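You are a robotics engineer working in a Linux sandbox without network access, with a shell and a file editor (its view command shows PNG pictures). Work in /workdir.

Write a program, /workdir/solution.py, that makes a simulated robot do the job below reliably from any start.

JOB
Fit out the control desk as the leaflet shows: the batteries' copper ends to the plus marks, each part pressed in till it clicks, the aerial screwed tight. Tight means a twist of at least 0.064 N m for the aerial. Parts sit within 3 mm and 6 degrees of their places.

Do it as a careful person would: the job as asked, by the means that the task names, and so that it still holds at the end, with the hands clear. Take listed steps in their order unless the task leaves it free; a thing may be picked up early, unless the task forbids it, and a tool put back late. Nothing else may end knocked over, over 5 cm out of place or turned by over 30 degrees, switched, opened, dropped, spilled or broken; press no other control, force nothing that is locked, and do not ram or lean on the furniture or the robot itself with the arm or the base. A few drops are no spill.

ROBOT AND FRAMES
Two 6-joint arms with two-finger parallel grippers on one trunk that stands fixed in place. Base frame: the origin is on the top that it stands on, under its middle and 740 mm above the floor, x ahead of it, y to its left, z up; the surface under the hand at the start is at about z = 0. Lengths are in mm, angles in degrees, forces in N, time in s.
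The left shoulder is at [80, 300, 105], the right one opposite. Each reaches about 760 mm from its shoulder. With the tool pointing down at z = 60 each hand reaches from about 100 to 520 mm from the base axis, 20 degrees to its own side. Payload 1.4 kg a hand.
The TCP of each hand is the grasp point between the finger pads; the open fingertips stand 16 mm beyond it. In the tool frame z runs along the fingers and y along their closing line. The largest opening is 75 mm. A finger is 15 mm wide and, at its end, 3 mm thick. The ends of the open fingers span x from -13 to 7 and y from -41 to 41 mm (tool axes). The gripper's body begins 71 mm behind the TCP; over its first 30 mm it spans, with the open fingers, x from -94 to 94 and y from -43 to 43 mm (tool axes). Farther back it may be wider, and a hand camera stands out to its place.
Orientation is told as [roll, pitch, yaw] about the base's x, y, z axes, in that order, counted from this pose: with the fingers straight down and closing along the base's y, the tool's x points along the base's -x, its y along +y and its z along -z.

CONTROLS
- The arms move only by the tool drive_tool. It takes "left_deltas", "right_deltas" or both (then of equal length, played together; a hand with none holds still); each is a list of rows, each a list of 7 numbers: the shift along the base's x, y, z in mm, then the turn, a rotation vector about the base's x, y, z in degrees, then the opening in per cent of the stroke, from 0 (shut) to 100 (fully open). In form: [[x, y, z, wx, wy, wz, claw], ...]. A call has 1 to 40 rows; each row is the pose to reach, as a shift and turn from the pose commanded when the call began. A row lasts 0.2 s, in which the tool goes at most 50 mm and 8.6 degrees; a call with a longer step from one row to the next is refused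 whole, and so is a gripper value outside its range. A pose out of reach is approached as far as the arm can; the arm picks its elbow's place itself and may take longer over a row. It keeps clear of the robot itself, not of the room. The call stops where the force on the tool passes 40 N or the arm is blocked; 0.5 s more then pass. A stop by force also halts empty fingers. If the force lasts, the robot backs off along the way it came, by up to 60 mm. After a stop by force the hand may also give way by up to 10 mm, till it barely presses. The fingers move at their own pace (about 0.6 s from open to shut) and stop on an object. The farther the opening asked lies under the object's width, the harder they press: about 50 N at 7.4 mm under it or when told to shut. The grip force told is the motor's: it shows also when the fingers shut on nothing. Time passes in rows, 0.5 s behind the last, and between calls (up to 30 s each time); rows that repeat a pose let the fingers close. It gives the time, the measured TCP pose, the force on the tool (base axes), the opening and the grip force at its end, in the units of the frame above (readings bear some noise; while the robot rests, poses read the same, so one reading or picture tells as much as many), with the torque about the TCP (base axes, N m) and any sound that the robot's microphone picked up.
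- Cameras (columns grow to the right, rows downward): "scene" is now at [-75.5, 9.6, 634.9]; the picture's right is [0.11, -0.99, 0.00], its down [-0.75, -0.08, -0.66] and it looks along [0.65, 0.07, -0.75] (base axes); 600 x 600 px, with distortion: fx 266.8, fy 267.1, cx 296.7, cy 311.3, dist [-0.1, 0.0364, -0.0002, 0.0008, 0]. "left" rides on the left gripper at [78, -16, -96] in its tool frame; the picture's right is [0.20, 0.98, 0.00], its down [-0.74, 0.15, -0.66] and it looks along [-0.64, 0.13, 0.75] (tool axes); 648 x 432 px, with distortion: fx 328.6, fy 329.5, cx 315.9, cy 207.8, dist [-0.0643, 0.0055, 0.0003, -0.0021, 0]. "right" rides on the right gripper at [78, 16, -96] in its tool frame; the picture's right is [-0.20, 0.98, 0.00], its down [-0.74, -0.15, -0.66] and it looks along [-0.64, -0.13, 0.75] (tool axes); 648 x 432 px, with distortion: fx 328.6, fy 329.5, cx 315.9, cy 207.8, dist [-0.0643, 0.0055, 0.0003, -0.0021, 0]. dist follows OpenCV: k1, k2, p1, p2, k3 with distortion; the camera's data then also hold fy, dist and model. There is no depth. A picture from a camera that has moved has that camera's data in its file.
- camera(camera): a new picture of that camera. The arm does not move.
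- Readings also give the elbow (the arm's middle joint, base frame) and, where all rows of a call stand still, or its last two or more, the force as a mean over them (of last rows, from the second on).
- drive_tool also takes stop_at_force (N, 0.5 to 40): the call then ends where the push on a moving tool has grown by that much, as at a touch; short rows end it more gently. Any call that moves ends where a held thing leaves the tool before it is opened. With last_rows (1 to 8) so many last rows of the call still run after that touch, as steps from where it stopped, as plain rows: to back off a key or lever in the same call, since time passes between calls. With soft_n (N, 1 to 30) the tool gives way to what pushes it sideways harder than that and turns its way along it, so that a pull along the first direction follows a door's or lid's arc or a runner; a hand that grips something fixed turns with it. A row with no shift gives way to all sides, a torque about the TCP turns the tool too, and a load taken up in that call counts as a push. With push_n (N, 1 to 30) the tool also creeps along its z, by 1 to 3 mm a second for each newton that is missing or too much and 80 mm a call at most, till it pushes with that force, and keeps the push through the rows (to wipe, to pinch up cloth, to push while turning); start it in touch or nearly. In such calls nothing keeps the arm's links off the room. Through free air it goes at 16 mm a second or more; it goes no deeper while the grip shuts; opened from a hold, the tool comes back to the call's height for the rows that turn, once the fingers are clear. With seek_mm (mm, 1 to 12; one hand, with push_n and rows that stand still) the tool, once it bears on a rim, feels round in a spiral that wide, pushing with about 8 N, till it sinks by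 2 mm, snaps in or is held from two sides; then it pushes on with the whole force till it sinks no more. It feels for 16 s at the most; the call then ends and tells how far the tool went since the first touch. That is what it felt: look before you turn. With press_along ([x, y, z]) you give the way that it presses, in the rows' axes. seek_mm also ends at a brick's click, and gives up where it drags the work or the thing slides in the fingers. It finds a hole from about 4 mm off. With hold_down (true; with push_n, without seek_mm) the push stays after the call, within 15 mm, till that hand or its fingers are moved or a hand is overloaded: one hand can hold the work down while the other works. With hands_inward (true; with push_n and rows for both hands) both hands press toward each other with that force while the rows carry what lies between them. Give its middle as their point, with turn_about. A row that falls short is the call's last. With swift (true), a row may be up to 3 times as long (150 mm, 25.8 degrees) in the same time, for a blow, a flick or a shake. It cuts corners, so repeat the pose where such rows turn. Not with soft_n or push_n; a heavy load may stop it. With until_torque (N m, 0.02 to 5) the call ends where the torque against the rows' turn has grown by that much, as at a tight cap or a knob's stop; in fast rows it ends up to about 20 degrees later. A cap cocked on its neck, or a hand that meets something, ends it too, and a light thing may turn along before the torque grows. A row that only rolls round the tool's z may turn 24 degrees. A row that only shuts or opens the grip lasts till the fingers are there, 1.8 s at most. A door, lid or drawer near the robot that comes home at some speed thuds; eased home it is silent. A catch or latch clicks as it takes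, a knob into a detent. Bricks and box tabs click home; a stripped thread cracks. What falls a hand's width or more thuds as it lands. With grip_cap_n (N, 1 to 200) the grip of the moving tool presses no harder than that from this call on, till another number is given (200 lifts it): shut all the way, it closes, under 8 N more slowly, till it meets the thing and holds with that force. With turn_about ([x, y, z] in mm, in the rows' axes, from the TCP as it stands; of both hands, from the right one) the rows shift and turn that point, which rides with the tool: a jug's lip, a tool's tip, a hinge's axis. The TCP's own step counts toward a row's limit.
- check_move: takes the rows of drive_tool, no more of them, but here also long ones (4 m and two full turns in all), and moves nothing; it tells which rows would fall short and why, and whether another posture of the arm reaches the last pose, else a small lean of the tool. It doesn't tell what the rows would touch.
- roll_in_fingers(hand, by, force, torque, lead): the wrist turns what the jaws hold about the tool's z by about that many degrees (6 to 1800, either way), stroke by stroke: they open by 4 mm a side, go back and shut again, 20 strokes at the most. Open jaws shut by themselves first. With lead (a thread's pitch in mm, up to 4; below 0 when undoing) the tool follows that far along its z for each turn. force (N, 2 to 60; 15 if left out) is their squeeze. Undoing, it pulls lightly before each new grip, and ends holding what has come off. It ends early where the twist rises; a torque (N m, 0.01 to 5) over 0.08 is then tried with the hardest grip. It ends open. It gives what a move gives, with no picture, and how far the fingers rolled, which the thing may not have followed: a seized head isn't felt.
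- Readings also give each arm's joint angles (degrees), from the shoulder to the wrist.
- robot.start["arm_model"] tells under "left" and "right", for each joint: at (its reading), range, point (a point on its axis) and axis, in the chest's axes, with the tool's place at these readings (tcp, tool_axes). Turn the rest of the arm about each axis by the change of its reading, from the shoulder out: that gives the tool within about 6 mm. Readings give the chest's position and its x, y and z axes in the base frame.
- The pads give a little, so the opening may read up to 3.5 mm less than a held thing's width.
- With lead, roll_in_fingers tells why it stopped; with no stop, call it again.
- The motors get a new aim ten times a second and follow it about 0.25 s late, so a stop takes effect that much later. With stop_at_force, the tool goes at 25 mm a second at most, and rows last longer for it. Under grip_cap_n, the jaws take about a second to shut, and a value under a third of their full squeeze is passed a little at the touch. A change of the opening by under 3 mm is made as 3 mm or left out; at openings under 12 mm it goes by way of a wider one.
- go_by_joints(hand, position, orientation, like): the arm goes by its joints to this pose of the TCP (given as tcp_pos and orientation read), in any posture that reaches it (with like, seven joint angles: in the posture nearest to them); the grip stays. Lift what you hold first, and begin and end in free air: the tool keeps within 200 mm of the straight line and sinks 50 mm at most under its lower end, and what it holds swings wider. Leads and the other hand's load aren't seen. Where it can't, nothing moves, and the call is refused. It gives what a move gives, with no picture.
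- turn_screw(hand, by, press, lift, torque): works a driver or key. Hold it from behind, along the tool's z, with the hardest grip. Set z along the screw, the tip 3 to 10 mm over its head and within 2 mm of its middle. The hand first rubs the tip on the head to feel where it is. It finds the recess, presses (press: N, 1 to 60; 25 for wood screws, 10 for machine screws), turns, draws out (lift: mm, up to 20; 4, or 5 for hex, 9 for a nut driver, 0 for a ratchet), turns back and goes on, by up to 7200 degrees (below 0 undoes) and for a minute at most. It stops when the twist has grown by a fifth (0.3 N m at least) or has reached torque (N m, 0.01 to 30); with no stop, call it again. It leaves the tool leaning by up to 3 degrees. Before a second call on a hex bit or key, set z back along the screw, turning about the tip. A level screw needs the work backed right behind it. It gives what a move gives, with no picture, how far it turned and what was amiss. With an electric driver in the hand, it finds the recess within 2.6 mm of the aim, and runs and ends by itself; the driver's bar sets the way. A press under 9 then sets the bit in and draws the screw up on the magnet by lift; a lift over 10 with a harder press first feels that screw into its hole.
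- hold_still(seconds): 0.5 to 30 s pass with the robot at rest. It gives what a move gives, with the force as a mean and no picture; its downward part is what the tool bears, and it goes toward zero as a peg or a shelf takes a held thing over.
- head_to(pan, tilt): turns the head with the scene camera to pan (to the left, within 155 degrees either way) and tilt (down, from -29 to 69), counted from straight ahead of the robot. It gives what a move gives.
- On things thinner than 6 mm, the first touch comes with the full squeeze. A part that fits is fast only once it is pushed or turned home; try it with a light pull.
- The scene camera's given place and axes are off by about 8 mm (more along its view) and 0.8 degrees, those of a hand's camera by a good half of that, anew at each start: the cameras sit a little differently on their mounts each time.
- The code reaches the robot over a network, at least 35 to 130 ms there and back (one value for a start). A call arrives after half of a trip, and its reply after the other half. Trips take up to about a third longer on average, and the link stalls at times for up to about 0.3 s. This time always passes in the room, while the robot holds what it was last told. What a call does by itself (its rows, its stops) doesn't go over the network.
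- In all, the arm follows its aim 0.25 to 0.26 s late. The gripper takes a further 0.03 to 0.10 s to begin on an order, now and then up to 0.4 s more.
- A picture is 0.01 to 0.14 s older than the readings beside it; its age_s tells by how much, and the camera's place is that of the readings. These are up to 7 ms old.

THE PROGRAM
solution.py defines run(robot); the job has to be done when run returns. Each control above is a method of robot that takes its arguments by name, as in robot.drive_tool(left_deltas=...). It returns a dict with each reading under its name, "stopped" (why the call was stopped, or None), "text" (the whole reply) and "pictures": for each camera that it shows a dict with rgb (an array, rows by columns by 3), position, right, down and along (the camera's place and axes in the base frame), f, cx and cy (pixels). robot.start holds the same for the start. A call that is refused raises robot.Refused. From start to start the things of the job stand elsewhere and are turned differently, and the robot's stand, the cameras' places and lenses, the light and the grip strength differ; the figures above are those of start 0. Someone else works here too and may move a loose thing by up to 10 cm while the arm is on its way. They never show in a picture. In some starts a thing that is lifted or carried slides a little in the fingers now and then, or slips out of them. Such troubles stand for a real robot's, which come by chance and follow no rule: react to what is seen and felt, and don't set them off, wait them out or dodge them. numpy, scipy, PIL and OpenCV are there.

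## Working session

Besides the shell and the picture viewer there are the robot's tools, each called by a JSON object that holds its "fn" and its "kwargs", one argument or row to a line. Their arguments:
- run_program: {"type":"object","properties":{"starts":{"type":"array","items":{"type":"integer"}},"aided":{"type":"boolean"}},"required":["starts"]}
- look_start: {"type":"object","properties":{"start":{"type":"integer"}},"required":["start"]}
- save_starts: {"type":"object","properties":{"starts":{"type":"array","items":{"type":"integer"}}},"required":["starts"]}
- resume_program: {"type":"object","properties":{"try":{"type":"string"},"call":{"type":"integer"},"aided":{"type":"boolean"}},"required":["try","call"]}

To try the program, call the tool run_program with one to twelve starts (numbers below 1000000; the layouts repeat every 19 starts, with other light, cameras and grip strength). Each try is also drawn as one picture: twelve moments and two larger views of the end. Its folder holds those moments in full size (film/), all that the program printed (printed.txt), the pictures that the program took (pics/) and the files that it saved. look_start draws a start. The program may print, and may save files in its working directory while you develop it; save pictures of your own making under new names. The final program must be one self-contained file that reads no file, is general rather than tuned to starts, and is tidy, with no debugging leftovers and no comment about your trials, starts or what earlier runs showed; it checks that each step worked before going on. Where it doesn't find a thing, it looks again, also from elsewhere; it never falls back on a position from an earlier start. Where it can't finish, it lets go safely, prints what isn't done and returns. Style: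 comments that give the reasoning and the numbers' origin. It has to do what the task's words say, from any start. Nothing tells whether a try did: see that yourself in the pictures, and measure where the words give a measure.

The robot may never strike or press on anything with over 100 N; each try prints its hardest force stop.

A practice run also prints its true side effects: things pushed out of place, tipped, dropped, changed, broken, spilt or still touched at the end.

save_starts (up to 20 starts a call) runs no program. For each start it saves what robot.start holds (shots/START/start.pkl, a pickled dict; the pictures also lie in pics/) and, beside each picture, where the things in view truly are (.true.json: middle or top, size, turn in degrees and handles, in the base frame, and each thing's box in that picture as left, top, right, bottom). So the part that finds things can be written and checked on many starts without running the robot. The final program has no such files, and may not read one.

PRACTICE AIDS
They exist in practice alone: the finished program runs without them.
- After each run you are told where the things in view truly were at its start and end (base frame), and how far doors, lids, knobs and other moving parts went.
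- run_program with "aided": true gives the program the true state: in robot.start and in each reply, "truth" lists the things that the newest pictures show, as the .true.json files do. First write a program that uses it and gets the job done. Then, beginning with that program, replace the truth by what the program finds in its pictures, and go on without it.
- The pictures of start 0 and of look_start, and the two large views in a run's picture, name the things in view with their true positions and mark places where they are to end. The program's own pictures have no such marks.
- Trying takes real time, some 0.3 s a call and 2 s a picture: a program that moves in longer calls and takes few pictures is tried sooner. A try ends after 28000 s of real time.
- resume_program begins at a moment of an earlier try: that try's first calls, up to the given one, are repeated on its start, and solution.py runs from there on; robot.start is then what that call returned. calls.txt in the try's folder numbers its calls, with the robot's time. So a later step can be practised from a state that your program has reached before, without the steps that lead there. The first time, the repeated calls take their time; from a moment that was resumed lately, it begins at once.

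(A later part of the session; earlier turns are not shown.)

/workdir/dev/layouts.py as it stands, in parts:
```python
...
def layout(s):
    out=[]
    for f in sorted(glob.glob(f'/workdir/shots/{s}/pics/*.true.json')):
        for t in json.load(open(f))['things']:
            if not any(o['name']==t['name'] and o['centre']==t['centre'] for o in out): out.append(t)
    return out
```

```bash
cd /workdir && grep -n -A28 "PLAN radio" runs/011_start4/dev.txt | cut -c1-220 | head -80; echo; sed -n '/PLAN aerial/,$p' runs/012_start2/dev.txt | cut -c1-260 | head -70
```

```text
PLAN aerial [344.8 369.5  54.6] left 0 6.34 False
  #23 drive l 11r [  6.7 152.3 -57.7   2.5   0.  -79.6 100. ] t 61.8 [350.1 368.9 105.5] [ 0.3 -1.2  8. ] [-3.9 -1.8 -1.4] 75.0
  #24 pic 10 left
   hover aerial [340.8 368.9  55.9] moved 4.19 0.74 cost 0.28 score 0.95
  #25 drive l 1r [-3.7 -0.8  1.3  0.2  0.3  0.6 23.7] t 62.8 [348.6 368.5 106.1] [ 0.4 -0.8  8.5] [1.6 0.5 1. ] 18.3
  #26 drive l 2r [ -0.1   0.4 -21.    0.   -0.    0.   23.7] t 63.8 [347.7 367.3  87.8] [ 0.3 -0.9  8.5] [1.8 0.4 2.2] 18.3
  #27 drive l 2r [-0.2  0.7 -8.9  0.1  0.   0.1 23.7] t 64.7 [347.4 369.   78.1] [ 0.3 -0.7  8.7] [-2.9 -0.2  0.4] 18.3
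  #28 drive l 2r [-0.1  0.1 -8.4  0.2 -0.1  0.  23.7] t 65.7 [348.  368.7  69.9] [ 0.6 -1.   8.5] [3.3 0.1 1. ] 18.3
  #29 drive l 2r [-0.6  0.8 -8.9 -0.   0.1  0.2 23.7] t 66.7 [347.1 369.9  61.2] [ 0.6 -1.   8.7] [0.2 0.2 0.6] 18.3
    ease miss [ 0.1 -0.3 -0.2 -0.1  0.2  0.1]
  #30 drive l 1r [0. 0. 0. 0. 0. 0. 0.] t 67.6 [346.8 370.   60.8] [ 0.5 -0.9  9. ] [-0.2  0.4  1.4] 8.7
  #31 drive l 6r [ 0.1 -0.8 37.  -0.3 -0.2 -0.1  0. ] t 69.4 [346.3 369.6  91.5] [ 0.5 -0.3  8.9] [-0.5  0.2 -0.9] 8.7
  #32 pic 11 left
   load [-1.7  0.2  1.5 -0.1 -3.6 -0.3] share 0.72 36.5 score 0.59 w 8.7
  #33 drive l 7r [-111.4 -200.9   41.7   -4.4    2.8   44.9    0. ] t 72.0 [237.4 169.2 136.7] [-1.7  3.4 54. ] [ 1.5  1.1 -1.9] 8.7
  #34 pic 12 left
   load [ 0.1  0.  -0.4 -0.  -0.4 -0.1] share 0.79 39.71 score 0.66 w 8.7
   desk [-3.3 -0.  -1.8  0.7  0.1 -0.2] 0.96 226.89
  #35 drive l 2r [-2.4 -0.3 -8.7  0.1  0.2 -0.2  0. ] t 73.0 [232.9 169.  128.3] [-1.2  3.6 53.9] [2.1 0.1 0.7] 8.7
  #36 drive l 2r [-0.9 -0.3 -8.9  0.   0.  -0.2  0. ] t 74.0 [231.8 168.4 121. ] [-1.3  3.6 53.5] [0.3 1.  1. ] 8.7
    ease miss [ 0.8  0.3 -1.6  0.1  0.   0.2]
  #37 pic 13 left
   load [ 0.4  0.  -0.3 -0.1  0.4 -0. ] share 0.77 38.67 score 0.64 w 8.7
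   desk [-2.6 -0.9 -1.8  0.5  0.1 -0.3] 0.92 201.51
  #38 drive l 1r [ 0.5 -0.1 -3.1  0.1 -0.1  0.   0. ] t 74.9 [232.6 168.7 118.2] [-1.5  3.5 53.6] [ 0.5 -1.1  1.5] 8.7
  #39 drive l 1r [ 0.3 -0.3 -3.2  0.1 -0.  -0.   0. ] t 75.7 [232.  168.2 114.6] [-1.4  3.5 53.5] [ 0.  -0.1 -0.5] 8.7
  #40 drive l 1r [ 1.1 -0.  -2.9  0.1 -0.1  0.1  0. ] t 76.5 [233.2 168.2 111.8] [-1.4  3.5 53.5] [-0.8 -0.5 -0.2] 8.7
    ease miss [ 0.2 -0.   0.   0.2 -0.1  0.1]
  #41 drive l 5r [ -1.1   3.4 -14.2   1.1   0.3  -0.    0. ] t 78.0 [232.7 166.6 106.6] [-1.8  3.7 53.2] [ 3.1  0.  11.6] 8.7
in [-0.6 -2.2  4.8 -0.6 -0.1 -0.3] [-23.3 -11.7 120.   70.8  -4.  -76.6]
  #42 pic 14 left
   desk [-1.9 -0.  -2.4  0.7 -0.1 -0.2] 0.91 204.13
  aerial [-90.   44.9   6. ] [-0.3 -3.6 56.9] 0.75
  #43 roll_ l by=360 lead=1.0 force=15 torque=0.08 t 149.7 [235.  165.2 101.8] [   2.2   -1.9 -158.9] [-0.2 -0.4  0.6] 75.0 !! fingers rolled: 144.0 strokes: 4
time: 149.7
left_tcp_pos: [235.0, 165.2, 101.8]
left_orientation: [2.2, -1.9, -158.9]
left_wrist_force: [-0.2, -0.4, 0.6]
left_mean force: [0.57, -0.57, -0.02]
left_moment: [-0.02, 0.01, 0.02]
left_gripper_width: 75.0
left_grip_force: 0.0
left_joint angles: [46.2, -16.7, 0.0, 123.8, 71.6, 87.4, -112.6]
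left_elbow: [21.0, 339.9, 358.1]
right_tcp_pos: [283.2, -403.5, 410.8]
right_orientation: [-0.6, -59.9, -24.4]
right_wrist_force: [0.9, 0.3, -0.4]
right_mean force: [0.01, -0.18, -0.21]
right_moment: [0.05, -0.01, -0.02]
right_gripper_width: 75.0
right_grip_force: 0.0
right_joint angles: [-24.5, -19.8, 0.0, 64.6, 75.3, 90.5, 0.0]
right_elbow: [-3.0, -271.0, 353.1]
chest position: [0.1, 0.0, 104.9]
chest axes: [[1.0, 0.0, 0.0], [0.0, 1.0, 0.0], [0.0, 0.0, 1.0]]
head pan, tilt: [9.4, 56.8]
fingers rolled: 144.0
strokes: 4
  #44 pic 15 left
   desk [-0.7 -1.5  0.4 -0.1  0.3 -0.1] 0.92 275.6
  aerial [-89.5  44.9   8.4] [ 1.1  1.5 57. ] 0.85
  #45 roll_ l by=360 lead=1.0 force=15 torque=0.08 t 218.5 [235.2 163.8 101.2] [   2.4   -2.1 -144.9] [-0.2 -0.4  0.8] 74.7 !! fingers rolled: 31.0 strokes: 2
time: 218.5
left_tcp_pos: [235.2, 163.8, 101.2]
left_orientation: [2.4, -2.1, -144.9]
left_wrist_force: [-0.2, -0.4, 0.8]
left_mean force: [0.0, 0.2, -0.48]
left_moment: [-0.01, -0.01, 0.02]
left_gripper_width: 74.7
left_grip_force: 0.0
```

```bash
cd /workdir && cat dev/layouts.py; python3 - <<'E'
import sys; sys.path.insert(0,'dev')
from layouts import layout
for t in layout(2): print({k:v for k,v in t.items() if k not in('box',)})
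E
ls runs/012_start2 runs/012_start2/film; cat runs/012_start2/printed.txt | head -20
```

```text
import json,glob,numpy as np
def layout(s):
    out=[]
    for f in sorted(glob.glob(f'/workdir/shots/{s}/pics/*.true.json')):
        for t in json.load(open(f))['things']:
            if not any(o['name']==t['name'] and o['centre']==t['centre'] for o in out): out.append(t)
    return out
{'name': 'control desk', 'centre': [306.0, 102.0, 35.0], 'size': [234.0, 134.0, 52.0], 'yaw': -19.0, 'tilt': 0, 'foot_top_z': [9.0, 61.0]}
{'name': 'battery', 'centre': [255.0, 295.0, 16.0], 'size': [50.0, 14.0, 14.0], 'yaw': 90.0, 'tilt': 8, 'foot_top_z': [8.0, 24.0]}
{'name': 'battery', 'centre': [301.0, 295.0, 16.0], 'size': [50.0, 14.0, 14.0], 'yaw': -90.0, 'tilt': 8, 'foot_top_z': [8.0, 24.0]}
{'name': 'battery', 'centre': [365.0, 270.0, 16.0], 'size': [50.0, 14.0, 14.0], 'yaw': 45.0, 'tilt': 0, 'foot_top_z': [9.0, 23.0]}
{'name': 'battery cover', 'centre': [397.0, -219.0, 20.0], 'size': [124.0, 84.0, 22.0], 'yaw': 179.0, 'tilt': 0, 'foot_top_z': [9.0, 31.0]}
{'name': 'radio module', 'centre': [292.0, -171.0, 26.0], 'size': [43.0, 26.0, 34.0], 'yaw': -75.0, 'tilt': 0, 'foot_top_z': [9.0, 43.0]}
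{'name': 'trim knob', 'centre': [222.0, -95.0, 19.0], 'size': [26.0, 26.0, 19.0], 'yaw': -147.0, 'tilt': 0, 'foot_top_z': [9.0, 28.0]}
{'name': 'arming plug', 'centre': [244.0, -143.0, 18.0], 'size': [18.0, 18.0, 36.0], 'yaw': 94.0, 'tilt': 90, 'foot_top_z': [9.0, 27.0]}
{'name': 'joystick module', 'centre': [450.0, 298.0, 25.0], 'size': [31.0, 31.0, 56.0], 'yaw': -30.0, 'tilt': 90, 'foot_top_z': [9.0, 40.0]}
{'name': 'joystick module', 'centre': [314.0, -87.0, 25.0], 'size': [31.0, 31.0, 56.0], 'yaw': 150.0, 'tilt': 90, 'foot_top_z': [9.0, 40.0]}
{'name': 'aerial', 'centre': [350.0, 368.0, 55.0], 'size': [18.0, 18.0, 92.0], 'yaw': -90.0, 'tilt': 0, 'foot_top_z': [9.0, 101.0]}
{'name': 'teal t-shirt', 'centre': [293.0, -411.0, 32.0], 'corners': [[192.0, -360.0, 4.0], [340.0, -528.0, 8.0], [392.0, -455.0, 2.0], [222.0, -311.0, 4.0]], 'top_z': 111.0, 'own_corners': [[214.0, -415.0, 1.0], [286.0, -407.0, 1.0], [342.0, -509.0, 1.0], [238.0, -334.0, 1.0]], 'lies_open': 0.21, 'neck': [377.0, -433.0, 5.0]}
{'name': 'radio board', 'centre': [320.0, 90.0, 12.0], 'size': [620.0, 300.0, 23.0], 'yaw': -90.0, 'tilt': 0, 'foot_top_z': [0.0, 23.0]}
{'name': 'control desk leaflet', 'centre': [592.0, 63.0, 133.0], 'size': [420.0, 193.0, 265.0], 'yaw': -91.0, 'tilt': 0, 'foot_top_z': [0.0, 265.0]}
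{'name': 'duster', 'centre': [281.0, 614.0, 18.0], 'corners': [[165.0, 573.0, 1.0], [372.0, 579.0, 10.0], [375.0, 666.0, 5.0], [243.0, 700.0, 1.0]], 'top_z': 66.0, 'own_corners': [[375.0, 666.0, 5.0], [372.0, 579.0, 10.0], [190.0, 607.0, 1.0], [243.0, 700.0, 1.0]], 'lies_open': 0.25}
runs/012_start2:
calls.txt
dev.txt
film
film.png
keep.pkl
pics
printed.txt
solution.py

runs/012_start2/film:
00_0s.png
01_12s.png
02_17s.png
03_36s.png
04_55s.png
05_62s.png
06_73s.png
07_78s.png
08_218s.png
09_351s.png
10_418s.png
11_486s.png
t 485.6 cpu 17 pics 20
```

```bash
cd /workdir && grep -n -A34 "PLAN radio" runs/011_start2/dev.txt | cut -c1-220 | head -80; grep -n "PLAN\|SETBACK\|seated" runs/011_start[24]/dev.txt | cut -c1-200
```

```text
308:PLAN radio module [ 286.7 -174.7   23.8] right 1 18.82 False
309-  #195 drive r 8r [  -3.3 -272.   -18.5   -3.7    3.6   33.4  100. ] t 345.8 [ 275.8 -173.7   88.2] [ -0.4 -20.2  16.7] [2.8 2.2 1.8] 75.0 !! stops so far: 1
310-  #196 pic 57 right
311-   hover radio module [ 285.5 -173.9   23.9] moved 1.3 0.63 cost 2.78 score 0.88
312-  #197 drive r 1r [-0.6  0.9  0.1 -0.2  0.6 -0.1 68.3] t 347.4 [ 274.4 -173.    88. ] [ -0.1 -19.8  16.6] [-0.1 -0.5 -0.5] 51.1 !! stops so far: 1
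313-  #198 drive r 2r [  6.3   1.7 -20.   -0.   -0.   -0.   68.3] t 348.3 [ 281.5 -171.1   70.2] [  0.  -20.   16.4] [-0.4  0.9  1.7] 51.1 !! stops so far: 1
314-  #199 drive r 2r [ 1.9  0.4 -7.5 -0.   0.   0.1 68.3] t 349.3 [ 282.7 -170.6   62.7] [  0.  -19.9  16.3] [0.8 0.8 1.8] 51.1 !! stops so far: 1
315-  #200 drive r 2r [ 2.4  0.4 -7.4  0.  -0.   0.2 68.3] t 350.3 [ 285.2 -169.8   55.7] [ -0.1 -20.1  16.5] [1.2 1.4 2.9] 51.1 !! stops so far: 1
316-  #201 drive r 2r [ 2.   0.1 -7.8  0.   0.1  0.1 68.3] t 351.2 [ 287.3 -170.    48.2] [ -0.2 -20.1  16.7] [-0.6  0.6  0.7] 51.1 !! stops so far: 1
317-    ease miss [-0.1  0.2 -0.4  0.1  0.2 -0.1]
318-  #202 drive r 1r [0. 0. 0. 0. 0. 0. 0.] t 352.7 [ 287.1 -169.6   48.1] [  0.2 -19.9  17. ] [0.6 0.1 3. ] 42.2 !! stops so far: 1
319-  #203 drive r 6r [ 0.4  1.  35.2  0.1 -0.   0.2  0. ] t 354.5 [ 285.7 -169.5   77.8] [  0.1 -19.3  17. ] [-1.3 -1.2 -2.2] 42.2 !! stops so far: 1
320-  #204 pic 58 right
321-   load [ 0.7  0.3  0.  -0.   1.5 -0.2] share 1.0 68.8 score 1.0 w 42.2
322-  #205 drive r 10r [ -2.2 327.5  34.3   1.   -2.3  56.4   0. ] t 357.5 [283.9 158.9 115.2] [ -0.9 -21.9  73.5] [4.3 7.3 1.6] 42.2 !! stops so far: 1
323-  #206 pic 59 right
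324-   load [ 0.1 -0.  -0.1  0.   0.4 -0.1] share 0.99 68.04 score 0.99 w 42.2
325-   desk [-0.5  1.7  2.2  0.3 -0.2  0.2] 0.99 94.63
326-  #207 drive r 2r [-0.1  0.1 -6.2  0.5 -0.1  0.2  0. ] t 358.6 [283.7 157.6 105.1] [ -0.6 -21.6  73.6] [2.4 5.7 2.2] 42.2 !! stops so far: 1
327-  #208 drive r 1r [-0.   1.1 -3.4  1.  -0.4  0.2  0. ] t 359.4 [284.4 159.  100.9] [ -0.6 -22.8  73.7] [4.6 9.9 2.4] 42.2 !! stops so far: 1
328-    ease miss [-0.6  0.2  2.   0.1 -0.2  0.1]
329-  #209 pic 60 right
330-   load [ 0.5  0.2 -0.4 -0.6  0.8 -0.4] share 0.98 67.35 score 0.98 w 42.2
331-   desk [ 0.5  0.5  2.6  0.3  0.1 -0.1] 0.94 74.18
332-  #210 drive r 1r [ 0.2 -0.2 -1.6  0.2 -0.2 -0.3  0. ] t 360.2 [284.2 158.6  99.5] [ -0.7 -23.   73.8] [2.6 2.8 0.5] 42.2 !! stops so far: 1
333-  #211 drive r 1r [ 0.5 -0.1 -1.7  0.3 -0.2 -0.5  0. ] t 361.0 [284.4 159.1  97.9] [ -0.7 -23.4  73.4] [0.6 1.7 1.4] 42.2 !! stops so far: 1
334-  #212 drive r 1r [ 0.6 -0.6 -1.6  0.2 -0.2 -0.4  0. ] t 361.8 [284.4 158.4  96.3] [ -0.9 -23.9  73.3] [1.  1.9 1.2] 42.2 !! stops so far: 1
335-    ease miss [ 0.7 -0.  -0.1 -0.2  0.  -0.3]
336-  #213 drive r 8r [ -4.7  -9.8 -30.   -3.1   1.5  -0.    0. ] t 364.0 [284.2 156.7  87.1] [ -1.  -24.3  73.2] [-2.6 -5.2  0.4] 42.2 !! stops so far: 1
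337-   in [-0.8 -1.5  6.9  0.6 -0.2  0.1]
338-  #214 drive r 4r [-10.  -20.7 -25.4  -6.2   3.   -0.1   0. ] t 365.4 [282.9 156.3  83. ] [ -0.9 -23.7  73.5] [-0.4  0.7  7.2] 42.2 !! stops so far: 1
339-   push 12 [-2.4 -2.3  2.8  0.1  0.   0.5] 0
340-  #215 drive r 4r [-10.6 -22.  -22.1  -6.2   3.   -0.1   0. ] t 366.7 [281.6 154.9  81. ] [ -0.9 -23.7  73.7] [ 3.2  6.  14.9] 42.2 !! stops so far: 1
341-   push 20 [-3.7 -3.8  0.8  0.1  0.   0.7] 0
342-  #216 drive r 4r [-11.1 -23.  -18.7  -6.2   3.   -0.    0. ] t 368.2 [280.  153.4  77.3] [ -0.8 -23.2  73.8] [ 0.1  3.7 16.4] 42.2 !! stops so far: 1
runs/011_start2/dev.txt:86:PLAN battery [292.9 295.8  15.4] left 0 17.31 False
runs/011_start2/dev.txt:132:   seated [ 1.4  0.3 -1.4  0.1 -0.8  0.7] 0.67
runs/011_start2/dev.txt:144:PLAN battery [358.5 269.   14.6] left 15 81.39 True
runs/011_start2/dev.txt:149:SETBACK the battery isn't as it was last seen
runs/011_start2/dev.txt:164:PLAN battery [248.6 292.5  13.4] left 15 94.2 True
runs/011_start2/dev.txt:169:SETBACK the battery isn't as it was last seen
runs/011_start2/dev.txt:182:PLAN battery [359.5 268.2  14.6] left 0 31.35 False
runs/011_start2/dev.txt:186:SETBACK there is no room to take the battery that way
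runs/011_start2/dev.txt:190:PLAN battery [248.7 292.6  15.9] left 0 14.75 False
runs/011_start2/dev.txt:234:   seated [ 0.3  0.2  0.3 -0.  -1.3  0.4] 0.72
runs/011_start2/dev.txt:235:PLAN battery [131.3 363.7   8. ] left 0 37.85 False
runs/011_start2/dev.txt:240:SETBACK the left arm stopped short (out of reach)
runs/011_start2/dev.txt:241:PLAN battery [127.4 362.1   8. ] left 1 44.43 False
runs/011_start2/dev.txt:243:SETBACK the left arm stopped short (stopped in row 4 (left hand): the arm was blocked (arm near the robot's body); the commanded pose is now the measured one)
runs/011_start2/dev.txt:244:PLAN battery [127.4 362.1   8. ] left 1 44.43 False
runs/011_start2/dev.txt:246:SETBACK the left arm stopped short (out of reach)
runs/011_start2/dev.txt:247:PLAN battery [127.4 362.1   8. ] left 1 44.43 False
runs/011_start2/dev.txt:249:SETBACK the left arm stopped short (out of reach)
runs/011_start2/dev.txt:250:PLAN battery [127.4 362.1   8. ] left 0 44.54 False
runs/011_start2/dev.txt:252:SETBACK the left arm stopped short (out of reach)
runs/011_start2/dev.txt:253:PLAN battery [127.4 362.1   8. ] left 0 44.54 False
runs/011_start2/dev.txt:255:SETBACK the left arm stopped short (out of reach)
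runs/011_start2/dev.txt:256:PLAN battery [127.4 362.1   8. ] left 0 44.54 False
runs/011_start2/dev.txt:258:SETBACK the left arm stopped short (out of reach)
runs/011_start2/dev.txt:259:PLAN battery [127.4 362.1   8. ] left 0 44.54 False
runs/011_start2/dev.txt:261:SETBACK the left arm stopped short (out of reach)
runs/011_start2/dev.txt:262:PLAN battery cover [ 389.8 -222.    18.1] right 3 20.62 False
runs/011_start2/dev.txt:307:   seated [   0.7    0.3   -0.6    0.3   -0.7 -179.9] 0.82
runs/011_start2/dev.txt:308:PLAN radio module [ 286.7 -174.7   23.8] right 1 18.82 False
runs/011_start2/dev.txt:352:   seated [-0.2 -0.6  7.   1.   0.2  0.3] 0.95
runs/011_start2/dev.txt:353:PLAN trim knob [ 216.2 -100.5   19. ] left 0 6.03 False
runs/011_start2/dev.txt:399:   seated [-0.   0.3  0.8 -0.8  1.1 90. ] 0.98
runs/011_start2/dev.txt:400:PLAN arming plug [ 239.2 -147.1   23.5] right 11 109.94 True
runs/011_start2/dev.txt:404:SETBACK there is no room to take the arming plug that way
runs/011_start2/dev.txt:405:NO PLAN arming plug
runs/011_start2/dev.txt:416:PLAN joystick module [307.  -88.9  21.6] right 8 130.22 True
runs/011_start2/dev.txt:454:PLAN joystick module [204.7 -30.   24.6] right 8 122.28 True
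runs/011_start2/dev.txt:490:PLAN joystick module [ 382.5 -177.    34.3] right 0 30.06 False
runs/011_start2/dev.txt:505:SETBACK the joystick module can't be fitted as it is held
runs/011_start4/dev.txt:78:PLAN battery [273.1 149.4  17.2] left 0 24.92 False
runs/011_start4/dev.txt:123:   seated [ 1.7  0.1  0.4 -0.  -0.3 -0.9] 0.81
runs/011_start4/dev.txt:124:PLAN battery [100.3 150.7   6.9] left 0 63.19 False
runs/011_start4/dev.txt:139:SETBACK the battery can't be fitted as it is held
```

View /workdir/runs/011_start2/film.png

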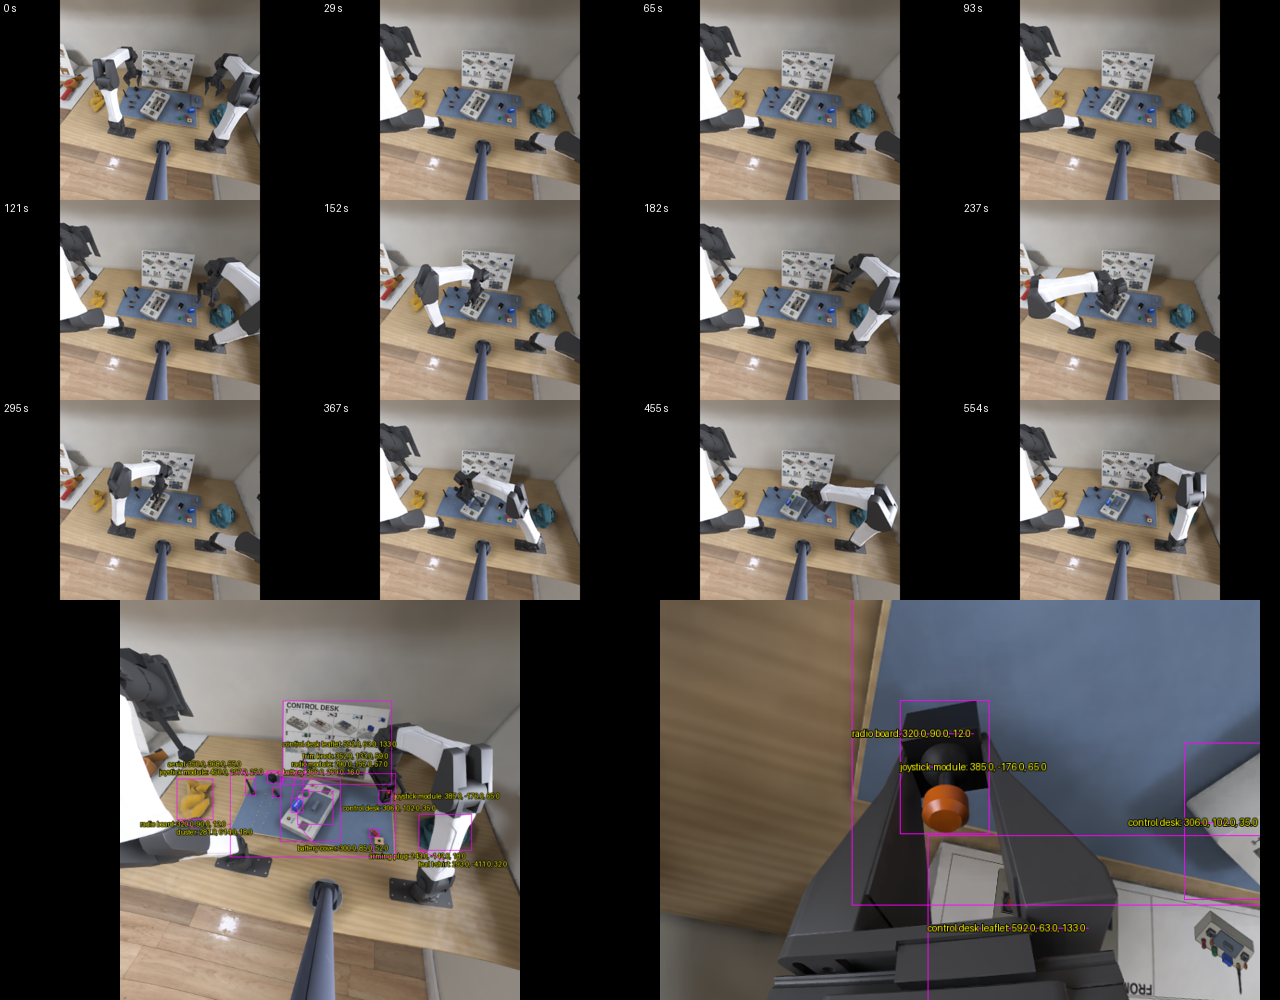

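```bash
cd /workdir && sed -n '336,352p;385,399p' runs/011_start2/dev.txt | cut -c1-220; sed -n '290,307p' runs/011_start2/dev.txt | cut -c1-220; ls start0/pics; cat runs/011_start2/calls.txt | sed -n '75,82p' | cut -c1-300
```

```text
  #213 drive r 8r [ -4.7  -9.8 -30.   -3.1   1.5  -0.    0. ] t 364.0 [284.2 156.7  87.1] [ -1.  -24.3  73.2] [-2.6 -5.2  0.4] 42.2 !! stops so far: 1
   in [-0.8 -1.5  6.9  0.6 -0.2  0.1]
  #214 drive r 4r [-10.  -20.7 -25.4  -6.2   3.   -0.1   0. ] t 365.4 [282.9 156.3  83. ] [ -0.9 -23.7  73.5] [-0.4  0.7  7.2] 42.2 !! stops so far: 1
   push 12 [-2.4 -2.3  2.8  0.1  0.   0.5] 0
  #215 drive r 4r [-10.6 -22.  -22.1  -6.2   3.   -0.1   0. ] t 366.7 [281.6 154.9  81. ] [ -0.9 -23.7  73.7] [ 3.2  6.  14.9] 42.2 !! stops so far: 1
   push 20 [-3.7 -3.8  0.8  0.1  0.   0.7] 0
  #216 drive r 4r [-11.1 -23.  -18.7  -6.2   3.   -0.    0. ] t 368.2 [280.  153.4  77.3] [ -0.8 -23.2  73.8] [ 0.1  3.7 16.4] 42.2 !! stops so far: 1
   push 28 [-5.5 -5.6 -2.8 -0.4  0.3  0.8] 0
  #217 drive r 4r [-11.4 -23.5 -15.3  -6.2   2.9  -0.    0. ] t 369.5 [279.1 153.   75.5] [ -0.6 -22.9  73.9] [ 2.1  4.8 21.8] 42.2 !! stops so far: 1
   push 36 [-6.6 -6.2 -4.6 -0.6  0.5  1. ] 0
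  #218 drive r 4r [ 50.  103.7 102.7  29.3 -14.    0.3   0. ] t 370.9 [284.7 157.3  85.8] [ -1.  -23.8  73.4] [-4.6 -8.5 -3.9] 42.2 !! stops so far: 1
   eased [-0.5 -1.2  5.6  0.1 -0.1  0.3]
  #219 drive r 1r [ 0.   0.   0.   0.   0.   0.  66.9] t 371.9 [287.2 162.   90.8] [ -1.2 -25.5  73.4] [-0.7 -1.4  0. ] 50.2 !! stops so far: 1
  #220 drive r 4r [ -7.3 -17.8  24.1  -2.4   1.2   0.3  66.9] t 373.2 [280.9 146.2 112.8] [ -0.8 -23.4  73.3] [2.6 7.7 2.2] 50.2 !! stops so far: 1
  #221 pic 61 right
   desk [ 0.6  0.   1.6  0.3 -0.  -0.1] 0.75 100.33
   seated [-0.2 -0.6  7.   1.   0.2  0.3] 0.95
  #243 drive l 4r [-13.7   3.5 -14.4   0.6   3.9   0.1   0. ] t 405.6 [353.3 125.8  75.5] [   1.6   -0.4 -140.8] [ 0.7 -1.  10.8] 24.2 !! stops so far: 1
   push 12 [-3.  -0.7 -0.3 -0.2  0.4 -0. ] 0
  #244 drive l 4r [-14.3   3.9 -13.2   0.6   3.9   0.2   0. ] t 407.0 [352.6 126.2  73.8] [   1.9   -0.6 -141. ] [ 2.1 -2.2 14.9] 24.2 !! heard: snap stops so far: 1
   push 20 [-3.7 -0.5 -2.  -0.6  0.4 -0.2] 0
  #245 drive l 4r [-14.8   4.2 -12.    0.6   3.9   0.3   0. ] t 408.4 [350.8 126.8  71.4] [   1.5   -1.  -141.2] [ 1.  -0.5 21.1] 24.2 !! stops so far: 1
   push 28 [-5.8  0.2 -4.3 -0.5  0.9 -0.4] 0
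  #246 drive l 4r [-15.2   4.5 -10.8   0.7   3.9   0.5   0. ] t 409.8 [349.5 126.2  68.1] [   1.6   -1.2 -141.4] [ 4.3 -1.3 26.1] 24.2 !! stops so far: 1
   push 36 [-7.1 -0.5 -7.6 -0.7  1.  -0.6] 0
  #247 drive l 4r [ 67.7 -18.4  61.9  -3.  -18.7  -1.2   0. ] t 411.3 [355.7 126.5  76. ] [   1.8    0.  -141.2] [ 2.  -0.9 -0.6] 24.2 !! stops so far: 1
   eased [-0.4  0.   0.2 -0.1 -0.  -0.4]
  #248 drive l 1r [ 0.   0.   0.   0.   0.   0.  42.9] t 412.2 [356.9 125.2  77.4] [   2.1    0.  -141.2] [-0.5  0.5 -1.1] 32.2 !! stops so far: 1
  #249 drive l 4r [-4.3  1.2 30.5 -0.6  1.2 -0.5 42.9] t 413.6 [354.2 127.5 107.5] [   1.7   -0.5 -141.2] [-0.6  0.6 -0.9] 32.2 !! stops so far: 1
  #250 pic 66 left
   desk [-0.3 -0.2  0.6 -0.2  0.2  0.1] 0.97 190.43
   seated [-0.   0.3  0.8 -0.8  1.1 90. ] 0.98
    ease miss [-0.7 -0.   0.4  0.1  0.1  0.3]
  #186 drive r 5r [ -5.2  -5.4 -18.2  -1.8   1.7   0.2   0. ] t 332.9 [290.6  93.8  78.3] [  3.8 -24.2 -18. ] [1.9 5.  4.7] 13.0 !! stops so far: 1
   in [ 0.1 -0.4  1.3  0.1 -0.   0.2]
  #187 drive r 4r [-10.8 -11.5 -19.7  -3.5   3.5   0.2   0. ] t 334.3 [289.2  93.4  75.8] [  3.9 -23.9 -18. ] [1.3 4.9 7.7] 13.0 !! stops so far: 1
   push 12 [-1.4 -0.8 -1.2  0.2  0.2  0.2] 0
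  #188 drive r 4r [-11.3 -12.4 -18.1  -3.5   3.5   0.1   0. ] t 335.6 [287.9  92.8  74.5] [  3.7 -23.7 -17.8] [ 1.5  4.3 13.1] 13.0 !! stops so far: 1
   push 20 [-2.9 -1.4 -2.5  0.1  0.5  0.3] 0
  #189 drive r 4r [-11.7 -13.1 -16.3  -3.5   3.5   0.    0. ] t 337.1 [286.2  91.7  71.8] [  3.4 -23.5 -17.5] [ 2.5  5.9 19.7] 13.0 !! stops so far: 1
   push 28 [-4.7 -2.6 -5.1 -0.1  0.8  0.5] 0
  #190 drive r 4r [-12.  -13.7 -14.6  -3.5   3.5  -0.1   0. ] t 338.5 [285.6  91.2  70.2] [  3.5 -23.3 -17.4] [ 2.8  2.9 21.6] 13.0 !! stops so far: 1
   push 36 [-5.4 -3.1 -6.7  0.1  0.9  0.6] 0
  #191 drive r 4r [ 53.7  58.6  84.6  16.7 -16.6  -0.5   0. ] t 340.1 [291.6  94.4  77.1] [  4.  -24.1 -18.2] [3.6 7.6 0.5] 13.0 !! heard: snap stops so far: 1
   eased [1.1 0.2 0.1 0.3 0.  0. ]
  #192 drive r 1r [ 0.  0.  0.  0.  0.  0. 28.] t 341.6 [292.1  95.8  79.3] [  4.6 -24.3 -18.4] [ 0.5  0.5 -0.7] 21.1 !! stops so far: 1
  #193 drive r 4r [-17.5   2.1  20.5  -0.9   1.7   0.2  28. ] t 342.9 [278.8  97.8 106.1] [  4.1 -23.9 -18.3] [-1.2 -2.5 -1.1] 21.1 !! stops so far: 1
  #194 pic 56 right
   desk [-2.2  0.7  0.9 -0.1  0.1  0.2] 0.52 126.39
   seated [   0.7    0.3   -0.6    0.3   -0.7 -179.9] 0.82
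000_left.json
000_left.png
000_right.json
000_right.png
000_scene.json
000_scene.png
75 155.1 s drive_tool
76 155.9 s drive_tool
77 156.6 s drive_tool
78 158.8 s drive_tool
79 160.2 s drive_tool
80 161.6 s drive_tool
81 163.0 s drive_tool
82 164.3 s drive_tool
```

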